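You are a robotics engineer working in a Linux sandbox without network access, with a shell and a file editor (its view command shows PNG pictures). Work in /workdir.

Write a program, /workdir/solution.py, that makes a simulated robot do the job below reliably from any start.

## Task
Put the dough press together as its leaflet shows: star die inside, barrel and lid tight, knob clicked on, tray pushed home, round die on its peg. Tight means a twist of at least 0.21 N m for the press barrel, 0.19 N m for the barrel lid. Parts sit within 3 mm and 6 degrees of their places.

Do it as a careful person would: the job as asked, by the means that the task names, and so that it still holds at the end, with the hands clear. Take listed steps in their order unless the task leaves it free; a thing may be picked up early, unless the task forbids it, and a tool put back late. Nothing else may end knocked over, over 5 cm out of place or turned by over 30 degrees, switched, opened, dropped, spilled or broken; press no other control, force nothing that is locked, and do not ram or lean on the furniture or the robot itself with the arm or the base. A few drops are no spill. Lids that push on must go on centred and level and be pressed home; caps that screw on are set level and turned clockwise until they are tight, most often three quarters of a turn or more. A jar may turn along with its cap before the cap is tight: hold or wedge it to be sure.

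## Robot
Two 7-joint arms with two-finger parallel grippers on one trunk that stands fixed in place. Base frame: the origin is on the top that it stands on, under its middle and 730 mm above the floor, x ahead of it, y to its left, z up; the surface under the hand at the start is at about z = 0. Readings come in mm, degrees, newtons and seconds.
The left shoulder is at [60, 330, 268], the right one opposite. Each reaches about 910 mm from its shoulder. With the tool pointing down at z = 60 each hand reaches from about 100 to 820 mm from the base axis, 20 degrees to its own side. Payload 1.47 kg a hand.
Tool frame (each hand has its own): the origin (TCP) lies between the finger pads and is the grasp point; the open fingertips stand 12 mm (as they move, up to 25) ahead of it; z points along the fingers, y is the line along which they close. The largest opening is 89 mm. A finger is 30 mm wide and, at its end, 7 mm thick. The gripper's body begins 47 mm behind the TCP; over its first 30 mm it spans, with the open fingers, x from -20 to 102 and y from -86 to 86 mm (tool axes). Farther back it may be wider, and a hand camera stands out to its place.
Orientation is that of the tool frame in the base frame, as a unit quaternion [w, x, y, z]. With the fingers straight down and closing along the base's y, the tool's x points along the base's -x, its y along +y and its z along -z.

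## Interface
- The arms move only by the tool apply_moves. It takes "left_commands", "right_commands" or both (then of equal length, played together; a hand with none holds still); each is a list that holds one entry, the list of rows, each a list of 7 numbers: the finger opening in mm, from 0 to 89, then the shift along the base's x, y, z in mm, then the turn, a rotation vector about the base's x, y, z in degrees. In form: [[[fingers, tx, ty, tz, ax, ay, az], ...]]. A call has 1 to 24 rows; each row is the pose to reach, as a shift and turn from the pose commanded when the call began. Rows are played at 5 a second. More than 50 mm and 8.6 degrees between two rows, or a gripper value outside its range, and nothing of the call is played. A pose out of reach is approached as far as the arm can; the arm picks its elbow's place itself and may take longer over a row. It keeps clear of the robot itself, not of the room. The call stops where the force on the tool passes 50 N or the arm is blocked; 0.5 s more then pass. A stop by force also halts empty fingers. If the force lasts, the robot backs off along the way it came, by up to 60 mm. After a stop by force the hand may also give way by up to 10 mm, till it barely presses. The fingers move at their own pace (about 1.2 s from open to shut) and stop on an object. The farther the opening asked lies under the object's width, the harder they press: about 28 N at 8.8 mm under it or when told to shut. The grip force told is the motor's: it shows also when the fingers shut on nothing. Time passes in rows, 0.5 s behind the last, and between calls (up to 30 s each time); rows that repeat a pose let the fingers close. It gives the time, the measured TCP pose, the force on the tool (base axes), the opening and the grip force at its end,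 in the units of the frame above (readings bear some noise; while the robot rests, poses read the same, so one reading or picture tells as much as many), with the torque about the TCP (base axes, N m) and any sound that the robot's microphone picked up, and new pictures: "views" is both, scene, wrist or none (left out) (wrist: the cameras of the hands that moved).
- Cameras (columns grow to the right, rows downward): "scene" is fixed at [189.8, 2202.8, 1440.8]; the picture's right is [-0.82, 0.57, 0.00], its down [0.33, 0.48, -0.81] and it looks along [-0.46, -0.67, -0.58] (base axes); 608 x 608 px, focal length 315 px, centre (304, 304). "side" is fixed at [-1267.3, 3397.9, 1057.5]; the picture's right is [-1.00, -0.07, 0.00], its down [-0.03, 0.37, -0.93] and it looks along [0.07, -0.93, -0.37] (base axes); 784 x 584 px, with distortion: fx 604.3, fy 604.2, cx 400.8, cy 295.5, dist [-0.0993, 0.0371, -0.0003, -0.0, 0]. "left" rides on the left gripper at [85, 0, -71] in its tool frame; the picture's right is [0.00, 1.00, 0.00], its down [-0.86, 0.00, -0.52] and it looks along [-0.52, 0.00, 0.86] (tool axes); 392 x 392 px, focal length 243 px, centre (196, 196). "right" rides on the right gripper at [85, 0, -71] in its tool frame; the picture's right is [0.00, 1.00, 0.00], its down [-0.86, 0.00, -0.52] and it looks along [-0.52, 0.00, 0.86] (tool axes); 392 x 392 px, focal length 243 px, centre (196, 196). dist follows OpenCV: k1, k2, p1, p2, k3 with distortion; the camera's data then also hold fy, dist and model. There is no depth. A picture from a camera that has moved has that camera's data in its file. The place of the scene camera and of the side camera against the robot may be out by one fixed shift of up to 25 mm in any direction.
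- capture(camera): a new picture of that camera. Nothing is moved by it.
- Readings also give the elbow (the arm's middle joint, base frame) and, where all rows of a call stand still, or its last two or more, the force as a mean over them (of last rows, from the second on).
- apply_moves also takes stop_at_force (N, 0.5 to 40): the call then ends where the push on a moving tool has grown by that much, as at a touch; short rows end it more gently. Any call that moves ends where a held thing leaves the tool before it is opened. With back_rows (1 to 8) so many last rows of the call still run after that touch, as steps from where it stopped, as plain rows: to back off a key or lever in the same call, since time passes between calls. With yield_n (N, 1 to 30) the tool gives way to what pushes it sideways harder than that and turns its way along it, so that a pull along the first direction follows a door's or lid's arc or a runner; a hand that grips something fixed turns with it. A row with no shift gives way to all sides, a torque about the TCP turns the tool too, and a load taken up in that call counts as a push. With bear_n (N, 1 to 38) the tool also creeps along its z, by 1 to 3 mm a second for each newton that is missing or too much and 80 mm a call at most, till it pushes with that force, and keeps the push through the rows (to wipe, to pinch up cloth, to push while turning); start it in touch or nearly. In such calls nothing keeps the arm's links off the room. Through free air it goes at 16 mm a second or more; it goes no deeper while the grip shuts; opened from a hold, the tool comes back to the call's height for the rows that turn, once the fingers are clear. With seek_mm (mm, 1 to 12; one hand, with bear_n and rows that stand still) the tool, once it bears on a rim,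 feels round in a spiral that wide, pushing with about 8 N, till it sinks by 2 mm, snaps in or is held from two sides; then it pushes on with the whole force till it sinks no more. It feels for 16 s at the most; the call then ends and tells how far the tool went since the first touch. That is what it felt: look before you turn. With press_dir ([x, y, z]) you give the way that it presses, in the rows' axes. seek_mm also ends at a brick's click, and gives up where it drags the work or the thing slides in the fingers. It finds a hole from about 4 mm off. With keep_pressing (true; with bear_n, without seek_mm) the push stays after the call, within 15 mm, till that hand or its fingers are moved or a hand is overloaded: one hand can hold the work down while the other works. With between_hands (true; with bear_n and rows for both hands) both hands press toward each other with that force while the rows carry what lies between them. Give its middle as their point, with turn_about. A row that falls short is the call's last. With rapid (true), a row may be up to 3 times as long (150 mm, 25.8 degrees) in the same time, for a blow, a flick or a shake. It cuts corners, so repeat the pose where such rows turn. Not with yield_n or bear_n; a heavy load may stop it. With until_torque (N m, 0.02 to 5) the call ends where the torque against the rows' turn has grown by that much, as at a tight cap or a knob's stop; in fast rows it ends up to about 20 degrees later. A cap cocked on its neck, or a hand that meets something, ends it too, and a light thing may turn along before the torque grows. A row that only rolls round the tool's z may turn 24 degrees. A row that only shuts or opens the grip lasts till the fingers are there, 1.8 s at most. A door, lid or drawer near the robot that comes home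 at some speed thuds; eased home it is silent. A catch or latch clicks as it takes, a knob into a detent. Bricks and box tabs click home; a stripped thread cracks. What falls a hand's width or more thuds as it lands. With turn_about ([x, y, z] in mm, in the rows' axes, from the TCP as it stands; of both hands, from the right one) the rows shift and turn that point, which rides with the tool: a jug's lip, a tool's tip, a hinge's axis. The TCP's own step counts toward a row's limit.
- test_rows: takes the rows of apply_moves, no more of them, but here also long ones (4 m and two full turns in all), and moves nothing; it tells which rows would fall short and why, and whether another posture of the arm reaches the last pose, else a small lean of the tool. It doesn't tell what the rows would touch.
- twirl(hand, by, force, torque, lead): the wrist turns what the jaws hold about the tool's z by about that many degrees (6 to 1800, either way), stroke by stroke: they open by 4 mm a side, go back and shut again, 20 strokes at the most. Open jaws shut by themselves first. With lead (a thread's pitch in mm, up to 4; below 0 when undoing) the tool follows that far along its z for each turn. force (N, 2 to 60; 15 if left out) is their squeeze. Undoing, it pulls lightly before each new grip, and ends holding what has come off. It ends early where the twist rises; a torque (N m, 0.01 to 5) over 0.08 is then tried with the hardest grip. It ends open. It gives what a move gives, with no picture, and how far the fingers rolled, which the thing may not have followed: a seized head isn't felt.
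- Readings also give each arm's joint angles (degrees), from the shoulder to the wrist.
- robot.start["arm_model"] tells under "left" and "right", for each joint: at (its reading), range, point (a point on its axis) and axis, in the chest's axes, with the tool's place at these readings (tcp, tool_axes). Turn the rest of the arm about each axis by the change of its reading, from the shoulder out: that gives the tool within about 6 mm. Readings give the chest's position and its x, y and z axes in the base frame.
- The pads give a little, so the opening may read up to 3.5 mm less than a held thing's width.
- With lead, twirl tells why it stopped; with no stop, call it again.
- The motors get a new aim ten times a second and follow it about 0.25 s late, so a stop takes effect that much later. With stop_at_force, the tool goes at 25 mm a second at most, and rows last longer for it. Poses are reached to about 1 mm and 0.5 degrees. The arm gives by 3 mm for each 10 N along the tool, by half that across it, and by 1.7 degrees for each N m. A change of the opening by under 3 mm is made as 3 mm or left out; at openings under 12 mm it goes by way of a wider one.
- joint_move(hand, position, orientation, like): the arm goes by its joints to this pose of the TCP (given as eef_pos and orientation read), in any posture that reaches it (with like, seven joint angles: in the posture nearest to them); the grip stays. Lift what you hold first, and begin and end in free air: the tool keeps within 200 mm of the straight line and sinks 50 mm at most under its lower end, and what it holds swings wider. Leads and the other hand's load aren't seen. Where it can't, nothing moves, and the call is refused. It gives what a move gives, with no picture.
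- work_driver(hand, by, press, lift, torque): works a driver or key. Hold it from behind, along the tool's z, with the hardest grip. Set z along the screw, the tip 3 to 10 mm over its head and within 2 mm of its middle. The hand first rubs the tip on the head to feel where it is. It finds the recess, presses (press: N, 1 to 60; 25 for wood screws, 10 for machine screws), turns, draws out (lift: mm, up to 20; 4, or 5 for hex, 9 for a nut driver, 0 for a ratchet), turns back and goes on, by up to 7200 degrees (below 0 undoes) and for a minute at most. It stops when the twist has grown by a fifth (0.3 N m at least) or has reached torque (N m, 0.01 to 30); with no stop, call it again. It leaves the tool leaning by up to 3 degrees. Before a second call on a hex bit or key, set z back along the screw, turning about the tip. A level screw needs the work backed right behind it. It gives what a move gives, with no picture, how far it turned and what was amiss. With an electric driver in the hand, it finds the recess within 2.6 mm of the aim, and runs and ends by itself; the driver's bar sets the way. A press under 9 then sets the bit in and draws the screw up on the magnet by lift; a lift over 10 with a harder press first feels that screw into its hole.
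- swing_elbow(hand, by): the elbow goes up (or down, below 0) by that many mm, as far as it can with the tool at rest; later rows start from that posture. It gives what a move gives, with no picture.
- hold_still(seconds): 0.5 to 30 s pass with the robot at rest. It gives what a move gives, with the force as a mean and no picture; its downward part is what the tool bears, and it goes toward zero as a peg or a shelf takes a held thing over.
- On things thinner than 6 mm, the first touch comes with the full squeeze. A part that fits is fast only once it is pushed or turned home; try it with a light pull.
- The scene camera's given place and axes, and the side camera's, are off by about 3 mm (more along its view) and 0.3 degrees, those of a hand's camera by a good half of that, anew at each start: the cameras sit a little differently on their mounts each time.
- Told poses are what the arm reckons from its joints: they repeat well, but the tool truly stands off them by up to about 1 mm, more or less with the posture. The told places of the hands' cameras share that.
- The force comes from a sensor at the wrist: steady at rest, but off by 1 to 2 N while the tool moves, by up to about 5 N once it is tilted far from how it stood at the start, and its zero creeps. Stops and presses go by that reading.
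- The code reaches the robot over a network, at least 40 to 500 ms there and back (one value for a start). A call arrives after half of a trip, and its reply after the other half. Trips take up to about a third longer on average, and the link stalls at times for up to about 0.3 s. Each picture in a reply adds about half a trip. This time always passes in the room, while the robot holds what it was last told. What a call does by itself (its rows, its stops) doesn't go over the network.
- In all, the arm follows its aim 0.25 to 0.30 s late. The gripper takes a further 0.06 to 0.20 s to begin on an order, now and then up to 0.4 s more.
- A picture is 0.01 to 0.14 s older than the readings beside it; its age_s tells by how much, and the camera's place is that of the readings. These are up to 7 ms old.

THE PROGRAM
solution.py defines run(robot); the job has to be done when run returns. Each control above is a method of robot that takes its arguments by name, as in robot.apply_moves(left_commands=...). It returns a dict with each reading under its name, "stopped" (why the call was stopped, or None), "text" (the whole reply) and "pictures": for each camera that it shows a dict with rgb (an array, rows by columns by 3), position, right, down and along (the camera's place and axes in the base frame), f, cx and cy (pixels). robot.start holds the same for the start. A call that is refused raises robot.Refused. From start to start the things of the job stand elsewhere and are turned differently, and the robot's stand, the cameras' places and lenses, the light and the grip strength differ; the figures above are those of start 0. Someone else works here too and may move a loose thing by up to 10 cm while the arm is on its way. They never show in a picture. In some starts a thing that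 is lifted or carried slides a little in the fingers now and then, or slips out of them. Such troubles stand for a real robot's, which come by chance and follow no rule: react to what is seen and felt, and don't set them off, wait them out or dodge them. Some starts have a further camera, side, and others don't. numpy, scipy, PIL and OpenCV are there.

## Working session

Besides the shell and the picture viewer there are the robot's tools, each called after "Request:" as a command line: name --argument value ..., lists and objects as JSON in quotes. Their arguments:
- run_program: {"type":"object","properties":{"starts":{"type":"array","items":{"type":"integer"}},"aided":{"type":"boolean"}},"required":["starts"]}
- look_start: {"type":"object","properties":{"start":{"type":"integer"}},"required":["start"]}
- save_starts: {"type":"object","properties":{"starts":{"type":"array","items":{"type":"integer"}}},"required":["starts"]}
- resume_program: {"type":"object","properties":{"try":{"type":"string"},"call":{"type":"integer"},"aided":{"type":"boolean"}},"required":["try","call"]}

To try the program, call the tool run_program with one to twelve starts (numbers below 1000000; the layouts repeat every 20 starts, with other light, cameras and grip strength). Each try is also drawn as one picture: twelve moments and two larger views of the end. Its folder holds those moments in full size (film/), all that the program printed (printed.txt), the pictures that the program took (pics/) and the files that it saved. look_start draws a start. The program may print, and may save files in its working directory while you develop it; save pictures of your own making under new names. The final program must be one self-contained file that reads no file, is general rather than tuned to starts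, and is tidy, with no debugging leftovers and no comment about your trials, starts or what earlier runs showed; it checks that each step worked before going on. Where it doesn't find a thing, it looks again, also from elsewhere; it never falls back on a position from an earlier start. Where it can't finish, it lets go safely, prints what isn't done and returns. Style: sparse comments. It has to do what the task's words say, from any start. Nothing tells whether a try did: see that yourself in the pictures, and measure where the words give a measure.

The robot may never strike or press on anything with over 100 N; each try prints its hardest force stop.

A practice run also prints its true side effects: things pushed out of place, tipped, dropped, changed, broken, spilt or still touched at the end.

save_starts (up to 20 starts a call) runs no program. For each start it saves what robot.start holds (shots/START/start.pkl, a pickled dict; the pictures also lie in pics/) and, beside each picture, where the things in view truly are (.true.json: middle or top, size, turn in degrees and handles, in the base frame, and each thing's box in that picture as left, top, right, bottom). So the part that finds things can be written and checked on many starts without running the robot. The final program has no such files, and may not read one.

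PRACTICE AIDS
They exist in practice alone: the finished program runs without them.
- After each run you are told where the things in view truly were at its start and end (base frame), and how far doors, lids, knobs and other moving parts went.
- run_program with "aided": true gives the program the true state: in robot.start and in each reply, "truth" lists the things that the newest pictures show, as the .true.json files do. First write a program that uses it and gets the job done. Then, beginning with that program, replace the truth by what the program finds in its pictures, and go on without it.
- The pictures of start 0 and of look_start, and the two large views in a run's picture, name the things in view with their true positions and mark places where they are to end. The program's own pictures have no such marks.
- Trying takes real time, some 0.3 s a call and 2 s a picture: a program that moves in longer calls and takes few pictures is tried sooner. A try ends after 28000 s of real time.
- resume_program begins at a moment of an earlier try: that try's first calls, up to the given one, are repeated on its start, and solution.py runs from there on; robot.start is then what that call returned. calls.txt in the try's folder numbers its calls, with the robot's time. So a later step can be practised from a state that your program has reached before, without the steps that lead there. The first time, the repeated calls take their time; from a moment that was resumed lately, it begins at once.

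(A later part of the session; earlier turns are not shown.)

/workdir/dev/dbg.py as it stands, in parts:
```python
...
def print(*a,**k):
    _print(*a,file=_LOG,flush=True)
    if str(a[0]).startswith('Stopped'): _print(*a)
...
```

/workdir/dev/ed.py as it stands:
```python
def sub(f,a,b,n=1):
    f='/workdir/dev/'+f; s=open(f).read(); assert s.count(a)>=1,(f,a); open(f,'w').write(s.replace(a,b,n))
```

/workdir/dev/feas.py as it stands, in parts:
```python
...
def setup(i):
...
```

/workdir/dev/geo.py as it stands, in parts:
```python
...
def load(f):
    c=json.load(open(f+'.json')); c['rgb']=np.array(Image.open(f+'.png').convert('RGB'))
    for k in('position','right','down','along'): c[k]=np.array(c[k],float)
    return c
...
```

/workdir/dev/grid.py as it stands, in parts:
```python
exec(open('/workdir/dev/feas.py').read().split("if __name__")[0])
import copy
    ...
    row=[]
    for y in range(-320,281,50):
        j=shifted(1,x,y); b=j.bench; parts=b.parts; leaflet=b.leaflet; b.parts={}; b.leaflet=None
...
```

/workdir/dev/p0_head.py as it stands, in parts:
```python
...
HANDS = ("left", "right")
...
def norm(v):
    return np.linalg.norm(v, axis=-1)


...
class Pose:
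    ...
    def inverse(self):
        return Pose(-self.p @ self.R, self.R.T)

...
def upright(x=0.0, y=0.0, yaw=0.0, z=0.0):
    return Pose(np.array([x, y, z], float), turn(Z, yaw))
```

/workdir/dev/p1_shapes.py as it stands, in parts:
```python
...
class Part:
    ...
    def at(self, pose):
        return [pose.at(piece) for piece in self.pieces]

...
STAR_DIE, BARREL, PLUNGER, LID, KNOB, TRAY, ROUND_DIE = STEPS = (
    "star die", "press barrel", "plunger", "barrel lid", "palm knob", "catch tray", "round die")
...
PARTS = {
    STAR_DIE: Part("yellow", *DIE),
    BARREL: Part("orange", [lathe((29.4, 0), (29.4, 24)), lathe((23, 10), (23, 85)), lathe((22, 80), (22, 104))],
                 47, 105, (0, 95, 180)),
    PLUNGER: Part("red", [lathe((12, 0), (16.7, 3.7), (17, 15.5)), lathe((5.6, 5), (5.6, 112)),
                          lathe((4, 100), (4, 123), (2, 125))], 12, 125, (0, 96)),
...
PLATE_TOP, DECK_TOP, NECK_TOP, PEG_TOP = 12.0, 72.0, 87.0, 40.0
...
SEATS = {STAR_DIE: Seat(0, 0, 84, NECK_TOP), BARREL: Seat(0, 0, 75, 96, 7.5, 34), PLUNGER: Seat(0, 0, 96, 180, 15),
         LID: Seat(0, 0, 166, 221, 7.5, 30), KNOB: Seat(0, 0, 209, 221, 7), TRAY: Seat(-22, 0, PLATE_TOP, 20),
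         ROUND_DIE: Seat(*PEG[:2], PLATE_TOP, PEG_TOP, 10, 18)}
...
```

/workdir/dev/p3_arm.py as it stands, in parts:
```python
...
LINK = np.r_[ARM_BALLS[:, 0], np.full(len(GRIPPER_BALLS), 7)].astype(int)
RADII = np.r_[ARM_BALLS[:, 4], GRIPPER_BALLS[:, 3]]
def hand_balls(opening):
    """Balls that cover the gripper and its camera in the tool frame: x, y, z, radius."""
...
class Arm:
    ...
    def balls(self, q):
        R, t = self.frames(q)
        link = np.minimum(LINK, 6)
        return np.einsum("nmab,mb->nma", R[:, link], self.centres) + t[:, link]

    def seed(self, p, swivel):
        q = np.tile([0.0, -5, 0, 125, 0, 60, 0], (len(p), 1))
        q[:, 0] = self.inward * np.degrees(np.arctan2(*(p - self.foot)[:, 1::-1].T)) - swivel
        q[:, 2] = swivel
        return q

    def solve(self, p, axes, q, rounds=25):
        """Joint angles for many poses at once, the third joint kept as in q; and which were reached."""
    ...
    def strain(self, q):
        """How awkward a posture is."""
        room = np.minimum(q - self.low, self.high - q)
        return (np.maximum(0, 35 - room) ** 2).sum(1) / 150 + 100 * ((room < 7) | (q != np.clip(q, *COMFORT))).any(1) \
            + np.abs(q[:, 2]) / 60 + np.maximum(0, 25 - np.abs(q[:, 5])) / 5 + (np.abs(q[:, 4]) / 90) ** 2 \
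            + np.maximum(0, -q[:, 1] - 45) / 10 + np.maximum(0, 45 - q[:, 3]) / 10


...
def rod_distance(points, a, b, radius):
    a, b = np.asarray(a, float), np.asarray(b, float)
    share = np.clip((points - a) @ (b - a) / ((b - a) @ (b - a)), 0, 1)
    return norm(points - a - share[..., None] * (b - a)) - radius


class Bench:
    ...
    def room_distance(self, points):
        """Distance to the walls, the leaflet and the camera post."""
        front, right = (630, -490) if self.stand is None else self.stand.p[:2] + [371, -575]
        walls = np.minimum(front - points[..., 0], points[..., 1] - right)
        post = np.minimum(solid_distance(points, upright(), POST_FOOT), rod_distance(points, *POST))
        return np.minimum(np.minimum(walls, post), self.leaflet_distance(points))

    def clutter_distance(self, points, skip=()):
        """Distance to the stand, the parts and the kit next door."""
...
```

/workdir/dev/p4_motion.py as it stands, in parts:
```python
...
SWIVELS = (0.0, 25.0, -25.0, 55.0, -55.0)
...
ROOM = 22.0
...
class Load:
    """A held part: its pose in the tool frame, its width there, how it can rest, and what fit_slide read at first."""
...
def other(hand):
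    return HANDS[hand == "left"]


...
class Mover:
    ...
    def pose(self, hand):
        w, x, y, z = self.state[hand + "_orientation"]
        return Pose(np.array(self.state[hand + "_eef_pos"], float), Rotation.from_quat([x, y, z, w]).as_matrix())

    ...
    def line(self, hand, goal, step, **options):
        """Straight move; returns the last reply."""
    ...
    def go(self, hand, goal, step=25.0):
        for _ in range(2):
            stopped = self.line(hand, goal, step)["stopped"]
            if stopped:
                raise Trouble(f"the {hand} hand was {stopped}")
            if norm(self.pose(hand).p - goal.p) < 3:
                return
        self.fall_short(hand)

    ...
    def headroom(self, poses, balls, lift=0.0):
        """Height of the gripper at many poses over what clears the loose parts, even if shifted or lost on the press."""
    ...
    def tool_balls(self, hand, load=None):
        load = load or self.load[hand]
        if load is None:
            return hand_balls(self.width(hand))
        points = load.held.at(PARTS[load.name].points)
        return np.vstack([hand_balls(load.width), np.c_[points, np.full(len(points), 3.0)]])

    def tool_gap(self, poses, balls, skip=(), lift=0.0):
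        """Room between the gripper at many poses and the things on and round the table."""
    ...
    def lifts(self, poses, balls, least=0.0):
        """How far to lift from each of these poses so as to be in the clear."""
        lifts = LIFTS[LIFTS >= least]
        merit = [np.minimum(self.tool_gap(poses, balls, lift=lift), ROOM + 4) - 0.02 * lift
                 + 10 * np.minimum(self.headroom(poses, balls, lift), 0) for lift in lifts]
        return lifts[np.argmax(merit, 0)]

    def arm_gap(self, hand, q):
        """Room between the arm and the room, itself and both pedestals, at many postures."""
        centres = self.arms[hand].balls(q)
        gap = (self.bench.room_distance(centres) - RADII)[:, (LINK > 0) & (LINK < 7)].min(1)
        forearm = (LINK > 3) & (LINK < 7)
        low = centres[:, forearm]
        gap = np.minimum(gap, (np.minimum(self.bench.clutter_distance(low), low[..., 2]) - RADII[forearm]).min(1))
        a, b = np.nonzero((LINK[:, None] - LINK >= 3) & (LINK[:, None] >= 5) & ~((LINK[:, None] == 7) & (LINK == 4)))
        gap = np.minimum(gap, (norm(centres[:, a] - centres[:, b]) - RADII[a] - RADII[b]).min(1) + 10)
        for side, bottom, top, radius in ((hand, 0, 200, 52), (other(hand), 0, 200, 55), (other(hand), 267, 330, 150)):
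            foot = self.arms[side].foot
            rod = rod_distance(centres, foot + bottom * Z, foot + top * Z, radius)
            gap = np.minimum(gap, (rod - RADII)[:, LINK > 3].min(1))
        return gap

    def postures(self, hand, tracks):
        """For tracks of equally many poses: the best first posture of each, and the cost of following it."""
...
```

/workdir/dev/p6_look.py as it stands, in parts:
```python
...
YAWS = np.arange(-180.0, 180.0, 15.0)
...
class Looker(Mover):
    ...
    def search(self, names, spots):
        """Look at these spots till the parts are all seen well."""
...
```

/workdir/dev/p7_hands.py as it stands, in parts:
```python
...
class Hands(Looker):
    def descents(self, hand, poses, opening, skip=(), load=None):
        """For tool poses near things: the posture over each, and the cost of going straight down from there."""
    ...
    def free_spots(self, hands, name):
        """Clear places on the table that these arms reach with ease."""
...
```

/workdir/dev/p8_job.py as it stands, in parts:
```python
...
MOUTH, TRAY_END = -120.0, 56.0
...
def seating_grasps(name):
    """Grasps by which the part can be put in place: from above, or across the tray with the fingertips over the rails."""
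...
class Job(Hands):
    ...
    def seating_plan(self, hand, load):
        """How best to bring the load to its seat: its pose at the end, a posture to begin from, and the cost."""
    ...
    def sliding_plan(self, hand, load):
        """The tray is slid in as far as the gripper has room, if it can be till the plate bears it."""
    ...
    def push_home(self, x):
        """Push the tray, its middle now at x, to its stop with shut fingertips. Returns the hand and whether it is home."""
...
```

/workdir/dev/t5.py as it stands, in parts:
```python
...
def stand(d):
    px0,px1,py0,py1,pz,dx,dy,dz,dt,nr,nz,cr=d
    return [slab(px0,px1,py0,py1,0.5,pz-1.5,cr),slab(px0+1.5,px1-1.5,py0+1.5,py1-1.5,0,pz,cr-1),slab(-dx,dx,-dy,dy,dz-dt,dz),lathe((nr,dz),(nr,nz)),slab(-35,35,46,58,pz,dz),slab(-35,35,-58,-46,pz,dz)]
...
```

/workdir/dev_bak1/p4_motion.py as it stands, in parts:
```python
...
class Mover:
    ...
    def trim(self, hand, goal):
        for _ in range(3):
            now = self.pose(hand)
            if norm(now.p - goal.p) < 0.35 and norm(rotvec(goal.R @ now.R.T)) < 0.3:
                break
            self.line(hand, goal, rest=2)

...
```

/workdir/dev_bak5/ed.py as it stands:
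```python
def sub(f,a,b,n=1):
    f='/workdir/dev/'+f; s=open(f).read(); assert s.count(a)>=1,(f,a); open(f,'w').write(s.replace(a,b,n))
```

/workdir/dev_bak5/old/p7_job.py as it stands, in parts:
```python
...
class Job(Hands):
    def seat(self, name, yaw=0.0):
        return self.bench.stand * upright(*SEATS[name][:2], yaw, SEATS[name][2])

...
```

```bash
cd /workdir/dev && cat > why.py <<'E'
exec(open('/workdir/dev/grid.py').read().split("if __name__")[0].replace("exec(open('/workdir/dev/feas.py').read().split(\"","#"))
E
cat > why.py <<'E'
exec(open('/workdir/dev/feas.py').read().split("if __name__")[0])
def shifted(i,x,y):
    j=setup(i); b=j.bench; d=np.array([x,y,0])-b.stand.p
    b.stand=b.stand.shifted(d); b.leaflet=b.leaflet.shifted(d); b.parts={n:p.shifted(d) for n,p in b.parts.items()}
    return j
def gaps(j,hand,q):
    c=j.arms[hand].balls(q); out={}
    out['room']=(j.bench.room_distance(c)-RADII)[:,(LINK>0)&(LINK<7)].min(1)
    f=(LINK>3)&(LINK<7); low=c[:,f]
    out['clut']=(np.minimum(j.bench.clutter_distance(low),low[...,2])-RADII[f]).min(1)
    a,b=np.nonzero((LINK[:,None]-LINK>=3)&(LINK[:,None]>=5)&~((LINK[:,None]==7)&(LINK==4)))
    out['self']=(norm(c[:,a]-c[:,b])-RADII[a]-RADII[b]).min(1)+10
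    for nm,(side,bottom,top,radius) in zip(('own','oth','sho'),((hand,0,200,52),(other(hand),0,200,55),(other(hand),267,330,150))):
        foot=j.arms[side].foot
        out[nm]=(rod_distance(c,foot+bottom*Z,foot+top*Z,radius)-RADII)[:,LINK>3].min(1)
    return out
def explain(j,hand,poses,balls,skip):
    arm=j.arms[hand]; best=None
    tg=j.tool_gap(poses,balls,skip)
    for sw in SWIVELS:
        p=np.array([P.p for P in poses]); R=np.array([P.R for P in poses])
        q,ok=arm.solve(p,R,arm.seed(p,np.full(len(p),sw)))
        g=gaps(j,hand,q); m=np.min(list(g.values()),0); st=arm.strain(q)
        sc=np.minimum(np.minimum(m,tg+7),30)-100*~ok-st/3
        k=sc.argmax()
        if best is None or sc[k]>best[0]: best=sc[k],f"{hand[0]} k{k} ok{ok[k]:d} strain{st[k]:.0f} tool{tg[k]:.0f} "+' '.join(f'{n}{v[k]:.0f}' for n,v in g.items() if v[k]<30)+f' q{q[k].round().astype(int).tolist()}'
    return best[1]
if __name__=='__main__':
  for x,y in ((320,-170),(370,-220),(370,-270),(270,-120),(270,130),(320,180),(220,30),(220,-70)):
    j=shifted(1,x,y); b=j.bench; b.parts={}
    for n in STEPS[:5]: b.parts[n]=b.stand*SEATS[n].pose(); b.fitted.add(n)
    print(x,y)
    G=[g for g in seating_grasps(TRAY)][:30]
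    for xx in (-120,-80):
        for lift in (0,50):
            poses=[(b.stand*upright(xx,0,0,PLATE_TOP)*g).shifted(lift*Z) for g in G]
            print('  ',xx,lift,' | '.join(explain(j,h,poses,hand_balls(56),[TRAY]) for h in HANDS))
E
OMP_NUM_THREADS=1 python3 why.py
```

```text
320 -170
   -120 0 l k20 ok1 strain0 tool27 sho29 q[73, 25, 0, 115, 14, 43, -117] | r k20 ok1 strain106 tool27  q[47, -28, 0, 176, 12, 39, -142]
   -120 50 l k20 ok1 strain0 tool22 sho4 q[73, 20, 0, 113, 12, 50, -115] | r k10 ok1 strain7 tool33  q[27, -46, 25, 173, 28, 61, -153]
   -80 0 l k12 ok1 strain0 tool18 sho23 q[74, 25, 0, 116, 0, 38, -106] | r k0 ok1 strain5 tool9 clut23 q[44, -24, 0, 174, 11, 38, -145]
   -80 50 l k12 ok1 strain0 tool14 sho13 q[74, 19, 0, 115, 0, 45, -106] | r k0 ok1 strain4 tool4  q[43, -36, 0, 171, 8, 53, -143]
370 -220
   -120 0 l k1 ok1 strain0 tool6 sho22 q[72, 34, 0, 100, 13, 49, 63] | r k20 ok1 strain6 tool27  q[71, -36, -55, 172, -35, 46, -128]
   -120 50 l k23 ok1 strain0 tool-1 sho3 q[73, 29, 0, 101, 0, 50, 73] | r k10 ok1 strain5 tool33  q[50, -43, -25, 172, -14, 57, -139]
   -80 0 l k12 ok1 strain0 tool18 sho29 q[70, 35, 0, 100, 0, 45, -110] | r k0 ok1 strain5 tool9 clut23 q[71, -31, -55, 170, -31, 44, -132]
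   -80 50 l k22 ok1 strain0 tool3 sho6 q[69, 31, 0, 97, 0, 52, -111] | r k12 ok1 strain6 tool14  q[48, -43, -25, 174, -23, 48, -135]
370 -270
   -120 0 l k11 ok1 strain0 tool-3 sho9 q[72, 44, 0, 84, 11, 56, 65] | r k20 ok1 strain107 tool15  q[56, -43, -55, 175, -41, 53, -136]
   -120 50 l k21 ok1 strain0 tool-18 sho-8 q[71, 40, 0, 81, 11, 62, 66] | r k20 ok1 strain6 tool15  q[37, -46, -25, 173, -16, 61, -150]
   -80 0 l k22 ok1 strain0 tool7 sho14 q[71, 44, 0, 84, 0, 52, -109] | r k0 ok1 strain6 tool9 clut23 q[58, -37, -55, 172, -38, 49, -139]
   -80 50 l k20 ok1 strain0 tool-18 clut13 sho-11 q[68, 43, 0, 76, 10, 65, -117] | r k0 ok1 strain6 tool4  q[63, -56, -55, 168, -41, 70, -131]
270 -120
   -120 0 l k20 ok1 strain0 tool27  q[78, 16, 0, 129, 16, 38, -115] | r k20 ok1 strain6 tool27  q[45, -26, 25, 173, 33, 39, -139]
   -120 50 l k20 ok1 strain0 tool22 sho24 q[77, 10, 0, 128, 14, 45, -113] | r k10 ok1 strain5 tool33  q[66, -38, 0, 173, 12, 50, -122]
   -80 0 l k2 ok1 strain0 tool29  q[79, 16, 0, 131, 0, 33, -101] | r k12 ok1 strain6 tool18  q[105, -35, -55, 173, -48, 39, -83]
   -80 50 l k2 ok1 strain0 tool24 sho26 q[79, 9, 0, 130, 0, 41, -101] | r k2 ok1 strain6 tool24  q[48, -42, 25, 174, 22, 48, -128]
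270 130
   -120 0 l k20 ok1 strain8 tool27  q[20, -39, 55, 172, 54, 52, -155] | r k20 ok1 strain0 tool27  q[78, 18, 0, 127, 16, 38, -115]
   -120 50 l k10 ok1 strain5 tool33  q[44, -44, 25, 173, 31, 58, -137] | r k20 ok1 strain0 tool22 sho17 q[78, 12, 0, 126, 14, 46, -112]
   -80 0 l k0 ok1 strain6 tool9 clut23 q[40, -26, 25, 173, 31, 39, -144] | r k12 ok1 strain0 tool18 sho28 q[78, 17, 0, 128, 0, 34, -102]
   -80 50 l k12 ok1 strain7 tool14  q[110, -60, -55, 171, -51, 65, -78] | r k12 ok1 strain0 tool14 sho24 q[78, 11, 0, 127, 0, 42, -102]
320 180
   -120 0 l k20 ok1 strain107 tool27  q[45, -30, 0, 178, 11, 40, -144] | r k20 ok1 strain0 tool27 sho21 q[73, 27, 0, 113, 14, 44, -117]
   -120 50 l k20 ok1 strain7 tool22  q[89, -62, -55, 172, -41, 69, -103] | r k11 ok1 strain0 tool-7 room30 sho5 q[74, 21, 0, 112, 13, 50, 66]
   -80 0 l k0 ok1 strain6 tool9 clut23 q[83, -37, -55, 173, -35, 45, -116] | r k12 ok1 strain0 tool18 sho16 q[74, 26, 0, 114, 0, 39, -106]
   -80 50 l k0 ok1 strain5 tool4  q[41, -38, 0, 172, 8, 54, -144] | r k22 ok1 strain0 tool3 sho9 q[73, 21, 0, 112, 0, 46, -107]
220 30
   -120 0 l k11 ok1 strain2 tool-11  q[84, -9, 0, 162, 21, 30, 66] | r k11 ok1 strain0 tool-11  q[85, 1, 0, 150, 20, 31, 68]
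   -120 50 l k20 ok1 strain1 tool-8  q[81, -18, 0, 160, 15, 42, -111] | r k20 ok1 strain0 tool-8  q[82, -7, 0, 148, 15, 41, -110]
   -80 0 l k0 ok1 strain1 tool2 clut23 q[79, -8, 0, 161, 19, 31, -119] | r k0 ok1 strain0 tool2 clut23 q[80, 2, 0, 149, 19, 32, -116]
   -80 50 l k0 ok1 strain1 tool4  q[77, -18, 0, 159, 15, 42, -114] | r k0 ok1 strain0 tool4  q[79, -6, 0, 148, 15, 41, -112]
220 -70
   -120 0 l k20 ok1 strain0 tool-4  q[84, 8, 0, 142, 19, 33, -112] | r k20 ok1 strain4 tool-4  q[81, -16, 0, 169, 20, 31, -116]
   -120 50 l k20 ok1 strain0 tool2  q[83, 0, 0, 140, 15, 41, -109] | r k20 ok1 strain3 tool2  q[79, -28, 0, 167, 14, 44, -112]
   -80 0 l k0 ok1 strain0 tool9 clut23 q[81, 8, 0, 141, 18, 34, -114] | r k0 ok1 strain3 tool9 clut23 q[77, -16, 0, 168, 19, 31, -120]
   -80 50 l k24 ok1 strain0 tool22  q[86, 0, 0, 142, -16, 39, -82] | r k24 ok1 strain3 tool22  q[84, -29, 0, 168, -15, 41, -84]
```

```bash
cd /workdir/dev && OMP_NUM_THREADS=1 python3 - <<'E'
import pickle,numpy as np
s=pickle.load(open('/workdir/shots/1/start.pkl','rb'))
print(s['arm_model']['right']['range'])
E
grep -h -o "out of reach[^|]*" ../runs/03*/log.txt ../runs/029*/log.txt | cut -c1-150 | sed -E 's/[0-9.]+/N/g' | sort | uniq -c | sort -rn | head; grep -h "REFUSED" ../runs/03*/log.txt ../runs/029*/log.txt | cut -c1-220 | sed -E 's/[0-9.]+/N/g' | sort | uniq -c | sort -rn | head
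python3 - <<'E'
import re,glob,numpy as np
rows=[]
for f in glob.glob('/workdir/runs/0[23]*/log.txt'):
    for l in open(f):
        m=re.search(r' q\[(.*?)\]',l)
        if m: rows.append([int(v) for v in m.group(1).split(',')])
q=np.array(rows); print(q.min(0),q.max(0)); print(np.percentile(q[:,3],[99,99.9]),(q[:,3]>174).sum(),len(q))
E
```

```text
[[-175.0, 175.0], [-116.0, 118.0], [-175.0, 175.0], [-3.0, 181.0], [-175.0, 175.0], [-95.0, 178.0], [-175.0, 175.0]]
     10 out of reach, approached as far as the arm can: row N (row N: the arm would meet the robot's body; short by N mm and N degrees)
      3 REFUSED leg<follow<travel<turn_over<straighten it found no way there; nothing moved
[-143  -83  -96   -2 -104  -60 -166] [176  76 159 179 153 161 161]
[168. 173.] 9 24472
```

```bash
cd /workdir && grep "would meet" runs/0[23]*/log.txt | sed -E 's/F\[[^]]*\] M\[[^]]*\] //; s/out of reach, approached as far as the arm can//; s/runs\///; s/\/log.txt//' | cut -c1-250 | tail -24
```

```text
029_start62:150 t224.7 r go<pick<move<straighten<fetch  p[  36.9 -223.1  107.7] tilt46.3 w70.7/0.0 q[98, -21, 28, 163, -4, 81, 0] !! right hand : row 3 (row 3: the arm would meet the robot's body; short by 16.0 mm and 0.0 degrees)
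029_start62:151 t225.5 r go<pick<move<straighten<fetch  p[  36.9 -223.2  107.9] tilt46.3 w70.7/0.0 q[98, -21, 28, 163, -4, 81, 0] !! right hand : row 1 (row 1: the arm would meet the robot's body; short by 16.0 mm and 0.0 degrees)
029_start62:191 t296.9 r go<pick<move<straighten<fetch  p[  37.5 -223.7  107.7] tilt46.3 w70.7/0.0 q[98, -21, 28, 163, -3, 81, 0] !! right hand : row 3 (row 3: the arm would meet the robot's body; short by 16.0 mm and 0.0 degrees)
029_start62:192 t297.7 r go<pick<move<straighten<fetch  p[  37.6 -223.7  107.9] tilt46.3 w70.7/0.0 q[98, -21, 28, 163, -3, 81, 0] !! right hand : row 1 (row 1: the arm would meet the robot's body; short by 16.0 mm and 0.0 degrees)
029_start62:232 t369.1 r go<pick<move<straighten<fetch  p[  37.2 -223.1  107.5] tilt46.3 w70.7/0.0 q[98, -21, 28, 163, -4, 81, 0] !! right hand : row 3 (row 3: the arm would meet the robot's body; short by 16.0 mm and 0.0 degrees)
029_start62:233 t369.9 r go<pick<move<straighten<fetch  p[  37.2 -223.2  107.6] tilt46.2 w70.7/0.1 q[98, -21, 28, 163, -3, 81, 0] !! right hand : row 1 (row 1: the arm would meet the robot's body; short by 16.0 mm and 0.0 degrees)
029_start62:274 t444.2 r go<pick<move<straighten<fetch  p[  37.4 -223.4  108.2] tilt46.4 w70.7/0.1 q[98, -21, 28, 163, -4, 81, 0] !! right hand : row 3 (row 3: the arm would meet the robot's body; short by 16.0 mm and 0.0 degrees)
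029_start62:275 t445.0 r go<pick<move<straighten<fetch  p[  37.4 -223.5  108.4] tilt46.2 w70.7/0.0 q[98, -21, 28, 163, -4, 81, 0] !! right hand : row 1 (row 1: the arm would meet the robot's body; short by 17.0 mm and 0.0 degrees)
029_start62:312 t516.2 r go<pick<move<straighten<fetch  p[  38.  -223.8  107.6] tilt46.3 w70.7/0.1 q[100, -21, 26, 163, -4, 81, 1] !! right hand : row 3 (row 3: the arm would meet the robot's body; short by 16.0 mm and 0.0 degrees)
029_start62:313 t517.0 r go<pick<move<straighten<fetch  p[  38.  -223.8  107.7] tilt46.2 w70.7/0.1 q[100, -21, 26, 163, -4, 81, 1] !! right hand : row 1 (row 1: the arm would meet the robot's body; short by 16.0 mm and 0.0 degrees)
```

```bash
cd /workdir/dev && cat common.py | head -20; PYTHONPATH=. python3 - <<'E'
from ed import sub
sub('p4_motion.py','''        for side, bottom, top, radius in ((hand, 0, 200, 52), (other(hand), 0, 200, 55), (other(hand), 267, 330, 150)):
            foot = self.arms[side].foot
            rod = rod_distance(centres, foot + bottom * Z, foot + top * Z, radius)
            gap = np.minimum(gap, (rod - RADII)[:, LINK > 3].min(1))
        return gap
''','''
        def from_column(foot, bottom, top, radius):
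            return (rod_distance(centres, foot + bottom * Z, foot + top * Z, radius) - RADII)[:, LINK > 3].min(1)

        # The other shoulder is best given its whole swing, but at a pinch only the room that it takes when parked
        theirs = self.arms[other(hand)]
        parked = np.minimum(from_column(theirs.foot + 60 * theirs.inward * Y, 267, 330, 85), ROOM + 3)
        return np.min([gap, from_column(self.arms[hand].foot, 0, 200, 52), from_column(theirs.foot, 0, 200, 55),
                       np.maximum(from_column(theirs.foot, 267, 330, 150), parked)], 0)
''')
sub('p4_motion.py','''        for _ in range(2):
            stopped = self.line(hand, goal, step)["stopped"]''','''        for _ in range(3):
            stopped = self.line(hand, goal, step)["stopped"]''')
E
sed -i 's/range(-320,281,50)/range(-270,281,50)/' grid.py
export OMP_NUM_THREADS=1; (python3 grid.py 220 270 > g1.txt 2>&1 &) ; python3 grid.py 320 370 > g2.txt 2>&1; sleep 10; cat g1.txt g2.txt
```

```text
import pickle,json,sys,glob
from PIL import Image
for f in sorted(glob.glob('/workdir/dev/p[0-9]_*.py')): exec(compile(open(f).read(),f,'exec'))
np.set_printoptions(suppress=True,linewidth=200,precision=2)
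def q2R(q): return Rotation.from_quat([q[1],q[2],q[3],q[0]]).as_matrix()
def startview(i,h):
    s=pickle.load(open(f'/workdir/shots/{i}/start.pkl','rb'))
    return View(s['pictures'][h],Pose(np.array(s[h+'_eef_pos']),q2R(s[h+'_orientation'])),89)
def shotview(s,g=None):
    if g is None: g=s['st'][s['hand']+'_grip_width'] if 'st' in s else 89
    return View(s,Pose(*s['pose']),g)
def overlay(v,pieces=(),pts=None,sc=3,crop=None):
    im=cv2.resize(np.clip(v.rgb,0,255).astype(np.uint8),None,fx=sc,fy=sc,interpolation=cv2.INTER_CUBIC)
    for p in pieces:
        h=cv2.convexHull(((v.project(p)+0.5)*sc-0.5).astype(np.float32))
        cv2.polylines(im,[np.round(h*8).astype(np.int32)],True,(255,255,255),1,cv2.LINE_AA,3)
    if pts is not None:
        for q in pts:
            x,y=np.round((q+0.5)*sc-0.5).astype(int)
            if 0<=x<im.shape[1] and 0<=y<im.shape[0]: im[y,x]=(0,255,255)
220 -270=22:lllll-!- -220=21:lbbbb-!- -170=33:bbbbb-!- -120=33:bbbbbl!- -70=33:bbbbb-+- -20=33:bbbbb-!r 30=33:bbbbb-!r 80=33:bbbbb-+r 130=33:bbbbbr!r 180=33:bbbbb-!r 230=13:rrrrr-!l 280=03:------!-
270 -270=33:bbbbb-!- -220=33:bbbbb-!- -170=33:bbbbb-!- -120=33:bbbbbl+- -70=33:bbbbbb+r -20=33:bbbbbb+r 30=33:bbbbbb+r 80=33:bbbbbb+r 130=33:bbbbbr!r 180=33:bbbbb-!r 230=33:bbbbb-!l 280=03:lllll-!l
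320 -270=33:bbrbb-!r -220=33:bbbbb-!r -170=33:bbbbbl+r -120=33:bbbbbb+r -70=33:bbbbbb+r -20=33:bbbbbb+b 30=33:bbbbbb+b 80=33:bbbbbb+b 130=33:bbbbbb+r 180=33:bbbbb-!r 230=33:bbbbb-!l 280=03:lllll-!l
370 -270=33:bbrrr-+r -220=33:bbbbb-+r -170=33:bbbbbb+r -120=33:bbbbbb+r -70=33:bbbbbb+b -20=33:bbbbbb+b 30=33:bbbbbb+b 80=33:bbbbbb+b 130=33:bbbbbb+b 180=33:bbbbbb+b 230=33:bbbbb-+l 280=03:lllll-!l
```

```bash
cd /workdir/dev && cat > why2.py <<'E'
exec(open('/workdir/dev/why.py').read().split("if __name__")[0])
for x,y in ((370,-220),(370,230),(320,180),(270,130),(320,-220),(270,-170)):
    j=shifted(1,x,y); b=j.bench; b.parts={}
    for n in STEPS[:5]: b.parts[n]=b.stand*SEATS[n].pose(); b.fitted.add(n)
    b.fitted.add(ROUND_DIE)
    print(x,y)
    for hand in HANDS:
        rows=[]
        for k,g in enumerate(seating_grasps(TRAY)[:30]):
            load=Load(TRAY,g.inverse(),56,upright())
            pl,q,c=j.sliding_plan(hand,load)
            P=b.stand*upright(MOUTH,0,0,PLATE_TOP)*g; E=pl*g
            lift=j.lifts([P],j.tool_balls(hand,load),35)[0]
            cs=[j.postures(hand,[[p]])[1][0] for p in (P.shifted(lift*Z),P.shifted(35*Z),P,E)]
            tg=[j.tool_gap([p],hand_balls(56),[TRAY])[0] for p in (P.shifted(lift*Z),P.shifted(35*Z),P)]
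            rows.append((sum(np.minimum(cs,100))+100*(min(tg)<1.5)+c/10,f'k{k} c{c:.0f} to{(pl.p-b.stand.p)[0]:.0f} lift{lift:.0f} post{np.round(cs)} tool{np.round(tg)}'))
        rows.sort(); print('  ',hand[0],rows[0][1],'|',rows[1][1])
E
OMP_NUM_THREADS=1 python3 why2.py
```

```text
Traceback (most recent call last):
  File "/workdir/dev/why2.py", line 1, in <module>
    exec(open('/workdir/dev/why.py').read().split("if __name__")[0])
    ~~~~^^^^^^^^^^^^^^^^^^^^^^^^^^^^^^^^^^^^^^^^^^^^^^^^^^^^^^^^^^^^
  File "<string>", line 1
    exec(open('/workdir/dev/feas.py').read().split("
                                                   ^
SyntaxError: unterminated string literal (detected at line 1)
```

```bash
cd /workdir/dev && sed -i '1s/.*/exec(open("why.py").read().rsplit("if __name__",1)[0])/' why2.py && OMP_NUM_THREADS=1 python3 why2.py
```

```text
370 -220
   l k22 c17 to-78 lift55 post[6. 4. 4. 2.] tool[35. 35. 35.] | k3 c143 to-99 lift80 post[8. 5. 5. 5.] tool[26. 21. 26.]
   r k10 c130 to-87 lift55 post[5. 6. 7. 9.] tool[33. 33. 38.] | k20 c141 to-96 lift80 post[4. 6. 7. 9.] tool[30. 22. 27.]
370 230
   l k20 c240 to-96 lift80 post[ 4.  6.  8. 10.] tool[30. 22. 27.] | k10 c280 to-87 lift55 post[  6.   8. 107.   9.] tool[33. 33. 33.]
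   r k22 c19 to-78 lift55 post[7. 5. 5. 5.] tool[27. 27. 27.] | k1 c174 to-117 lift165 post[8. 6. 6. 6.] tool[29.  9.  6.]
320 180
   l k20 c292 to-96 lift80 post[  5.   8. 109.  11.] tool[30. 22. 27.] | k21 c358 to-120 lift200 post[ 2.  9. 11. 11.] tool[ 51. -13. -13.]
   r k22 c17 to-78 lift55 post[6. 5. 5. 4.] tool[43. 42. 45.] | k12 c12 to-67 lift55 post[7. 6. 6. 4.] tool[50. 50. 50.]
270 130
   l k20 c243 to-96 lift80 post[ 4.  6. 11. 10.] tool[30. 22. 27.] | k10 c232 to-87 lift55 post[ 6.  6. 11. 10.] tool[33. 33. 38.]
   r k22 c15 to-78 lift55 post[4. 4. 4. 2.] tool[43. 42. 45.] | k12 c9 to-67 lift55 post[5. 4. 4. 2.] tool[54. 53. 50.]
320 -220
   l k0 c142 to-75 lift200 post[126. 111.   5.   5.] tool[35. 13. 13.] | k10 c250 to-87 lift165 post[125. 110.   4.   5.] tool[26. 16. 16.]
   r k20 c394 to-96 lift165 post[  6. 111. 111. 112.] tool[30. 20. 20.] | k0 c329 to-75 lift200 post[105. 115. 211. 112.] tool[35. 13. 13.]
270 -170
   l k20 c241 to-96 lift80 post[110.   6.   4.   5.] tool[30. 22. 27.] | k10 c229 to-87 lift55 post[108. 107.   6.   5.] tool[32. 32. 32.]
   r k20 c297 to-96 lift80 post[ 10. 110. 112. 113.] tool[30. 22. 27.] | k12 c321 to-67 lift55 post[116. 212. 211. 112.] tool[24. 24. 24.]
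```

```bash
cd /workdir/dev && cat > grid2.py <<'E'
exec(open("why.py").read().rsplit("if __name__",1)[0])
class Stop(Exception): pass
def valid(j):
    b=j.bench
    for n,p in b.parts.items():
        pts=p.at(PARTS[n].points)
        if min(rod_distance(pts,a.foot,a.foot+200*Z,63).min() for a in j.arms.values())<30 or b.room_distance(pts).min()<8 or pts[:,0].min()<30: return False
    return True
cells=[tuple(map(int,a.split(','))) for a in sys.argv[2:]]
for x,y in cells:
    r=np.random.default_rng(x*1000+y+int(sys.argv[1])); done=0
    for i in r.permutation(20):
        j=shifted(i,x,y)
        if not valid(j): continue
        out=[]; t=time.time()
        for n in PARTS:
            log=[]; ok=dry(j,n,log)
            if n==TRAY and ok:
                def tr(*a): raise Stop
                j.travel=tr
                try: j.push_home(float(log[-1][2:]))
                except Stop: pass
                except Trouble: ok=False; log.append('NOPUSH')
            out.append(f'{len(log)}' if ok else f'BAD {n} {j.bench.parts[n].p.round() if n in j.bench.parts else ""} '+' '.join(log)[-90:])
            j.bench.parts[n]=j.bench.stand*SEATS[n].pose(); j.bench.fitted.add(n)
        print(x,y,'L',i,' '.join(out),f'{time.time()-t:.0f}s',flush=True); done+=1
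        if done==2: break
    if not done: print(x,y,'no valid layout')
E
export OMP_NUM_THREADS=1; (python3 grid2.py 0 370,-270 370,-220 370,-120 370,130 370,180 370,230 420,30 420,-120 > g1.txt 2>&1 &) ; python3 grid2.py 0 320,-170 320,-120 320,130 320,180 270,-120 270,-70 270,80 270,130 220,30 220,80 220,-20 > g2.txt 2>&1; sleep 10; cat g1.txt g2.txt
```

```text
Still running in the background as job /tmp/bash_jobs.1000/3fa754c21e3b (pid 10230).
```

```bash
cd /workdir/dev && cat g1.txt g2.txt | cut -c1-260; pgrep -af grid2
```

```text
370 -270 L 10 1 5 1 1 1 BAD catch tray [280.   0.   0.] r0:0+0 down0 l0:0+0 down0 r0:0+0 down0 l0:0+0 down0 r0:0+0 down0 l0:0+0 down0 1 37s
370 -270 L 11 1 3 1 1 1 BAD catch tray [280.   0.   0.] r0:0+0 down0 l0:0+0 down0 l0:0+0 down0 l0:0+0 down0 l0:0+0 down0 l0:0+0 down0 1 38s
370 -220 L 1 1 3 1 1 1 2 3 12s
370 -220 L 0 1 3 1 3 1 2 1 13s
370 -120 L 12 1 3 1 1 1 2 1 8s
370 -120 L 7 1 3 1 1 1 2 3 13s
370 130 L 1 1 3 3 1 1 2 1 17s
370 130 L 8 1 3 3 1 1 2 1 35s
370 180 L 12 1 5 1 1 1 2 1 21s
370 180 L 15 1 3 3 1 1 2 1 25s
370 230 L 3 1 3 1 1 1 BAD catch tray [200. -40.   0.] l30:4+1 down1 l0:1+0 down0 l0:0+0 down0 l0:0+0 down0 l0:0+0 down0 l0:0+0 down0 1 28s
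370 230 L 10 1 5 1 3 1 BAD catch tray [200. -40.   0.] l0:1+0 down0 l0:0+0 down0 l0:0+0 down0 l0:0+0 down0 l0:0+0 down0 l0:0+0 down0 1 35s
420 30 L 17 1 3 1 1 1 2 1 7s
420 30 L 9 1 3 1 1 1 2 1 9s
420 -120 L 6 1 3 1 1 1 2 1 9s
420 -120 L 3 1 3 1 1 1 2 1 8s
320 -170 L 12 1 3 1 1 3 4 3 24s
320 -170 L 18 1 3 1 1 1 BAD catch tray  l0:3+18 to-78 NOPUSH 3 11s
320 -120 L 13 1 3 1 1 1 2 1 8s
320 -120 L 12 1 3 1 1 3 2 3 18s
320 130 L 15 1 3 1 1 1 2 1 8s
320 130 L 13 1 3 1 3 1 2 1 10s
320 180 L 14 1 3 1 1 3 BAD catch tray [200. -80.   0.] l15:4+1 down1 l0:0+0 down0 l0:0+0 down0 l0:0+0 down0 l0:0+0 down0 l0:0+0 down0 BAD round die [ 240. -120.    0.] r30:4+3 down132 l0:0+8 down116 l0:1+8 down116 l0:1+8 down116 l0:1+8 down116 l0:1+8 down116 1
320 180 L 0 1 3 1 3 1 BAD catch tray [ 280. -200.    0.] +9 down116 l0:1+10 down114 l0:1+10 down114 l0:1+10 down114 l0:1+10 down114 l0:1+10 down114 BAD round die [ 240. -120.    0.] l0:0+8 down115 l0:1+8 down115 l0:1+8 down115 l0:1+8 down115 l0:1+8 down115 l0:
270 -120 L 6 1 3 1 1 1 2 BAD round die [ 400. -520.    0.] r30:3+1 down1 r0:0+1 down1 r0:0+1 down1 r0:0+1 down1 r0:0+1 down1 r0:0+1 down1 23s
270 -120 L 7 1 3 1 1 1 2 BAD round die [200.  80.   0.] r30:6+1 down1 r0:1+1 down1 r0:1+1 down1 r0:1+1 down1 r0:1+1 down1 r0:1+1 down1 24s
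270 -70 L 2 1 5 1 1 3 2 1 16s
270 -70 L 10 1 5 1 1 3 2 3 21s
270 80 L 10 1 5 1 3 1 2 1 13s
270 80 L 11 1 5 1 1 1 2 3 17s
270 130 L 6 1 3 1 3 1 4 3 36s
270 130 L 0 1 5 1 1 1 4 1 20s
220 30 L 10 1 5 1 3 3 BAD catch tray [440. 360.   0.] l30:2+2 down2 l0:1+1 down1 l0:1+1 down1 l0:1+1 down1 l0:1+1 down1 l0:1+1 down1 3 36s
220 30 L 6 1 3 1 1 1 BAD catch tray [ 440. -320.    0.] r0:2+1 down1 r0:0+1 down1 r0:0+1 down1 r0:0+1 down1 r0:0+1 down1 r0:0+1 down1 3 23s
220 80 L 11 1 5 1 1 1 BAD catch tray [400. 400.   0.] l30:2+2 down2 l15:1+2 down2 l0:1+1 down1 l0:1+1 down1 l0:1+1 down1 l0:1+1 down1 3 24s
220 80 L 6 1 3 1 3 1 BAD catch tray [440. 440.   0.] l15:1+2 down2 l0:1+1 down1 l0:1+1 down1 l0:1+1 down1 l0:1+1 down1 l0:1+1 down1 3 26s
220 -20 no valid layout
```

```bash
cd /workdir/dev && cat > why3.py <<'E'
exec(open("why.py").read().rsplit("if __name__",1)[0])
j=shifted(14,320,180); b=j.bench
for n in STEPS[:6]: b.parts[n]=b.stand*SEATS[n].pose(); b.fitted.add(n)
n=ROUND_DIE; G=seating_grasps(n)
print(b.parts[n].p, {h:round(j.seating_plan(h,Load(n,G[0].inverse(),43,upright()))[2]) for h in HANDS})
for hands in (['left'],['right'],HANDS):
    S=j.free_spots(hands,n); print(hands,S[:,:2].tolist())
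    for h in hands: print('  ',h,[round(j.descents(h,[upright(*s[:2])*g for g in G],55,[n])[1].min()) for s in S])
for x,y in ((270,-120),):
    j=shifted(6,x,y); b=j.bench
    for n in STEPS[:6]: b.parts[n]=b.stand*SEATS[n].pose(); b.fitted.add(n)
    n=ROUND_DIE; seat=SEATS[n]; load=Load(n,G[0].inverse(),43,upright())
    poses=[b.stand*seat.pose(yaw)*G[0] for yaw in YAWS]
    for h in HANDS:
        lift = seat.entry + 35 - seat.z
        lift -= min(0, j.headroom(poses, j.tool_balls(h, load), lift).min())
        balls=hand_balls(57); tg=j.tool_gap(poses,balls[balls[:,2]<-15],[n])
        print(h,lift,'tool',tg.round().astype(int).tolist())
        print(' hi',j.postures(h,[[p.shifted(lift*Z)] for p in poses])[1].round().astype(int).tolist())
        print(' lo',j.postures(h,[[p] for p in poses])[1].round().astype(int).tolist())
E
OMP_NUM_THREADS=1 python3 why3.py
```

```text
[120.  60.   0.] {'left': 113, 'right': 7}
['left'] [[200.0, -80.0], [240.0, -120.0], [360.0, 440.0], [280.0, -80.0], [320.0, 440.0], [320.0, -80.0]]
   left [0, 1, 2, 0, 4, 0]
['right'] [[440.0, -200.0], [400.0, -200.0], [360.0, -160.0], [480.0, -200.0], [400.0, -160.0], [400.0, -240.0]]
   right [135, 132, 128, 127, 127, 136]
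('left', 'right') [[280.0, -120.0], [320.0, -120.0], [240.0, -120.0], [200.0, -80.0], [200.0, -120.0], [240.0, -160.0]]
   left [0, 0, 1, 0, 2, 3]
   right [116, 122, 115, 118, 166, 116]
left 63.0 tool [-14, -4, 1, 10, 16, 13, 16, 17, 6, -2, -8, -12, -14, -4, 1, 5, -18, -30, -15, 8, 6, -2, -8, -12]
 hi [5, 6, 5, 4, 4, 4, 4, 4, 4, 4, 5, 5, 5, 5, 5, 5, 5, 6, 7, 7, 5, 4, 4, 4]
 lo [108, 108, 108, 108, 108, 108, 108, 108, 109, 109, 109, 109, 109, 109, 109, 109, 110, 110, 111, 110, 109, 108, 108, 108]
right 63.0 tool [-14, -4, 1, 10, 16, 13, 16, 17, 6, -2, -8, -12, -14, -4, 1, 5, -18, -30, -15, 8, 6, -2, -8, -12]
 hi [108, 109, 112, 111, 109, 109, 109, 109, 109, 109, 109, 108, 108, 108, 108, 108, 108, 108, 108, 108, 108, 108, 108, 108]
 lo [110, 110, 110, 113, 112, 111, 111, 111, 111, 111, 111, 111, 111, 110, 110, 110, 110, 110, 110, 110, 110, 110, 110, 110]
```

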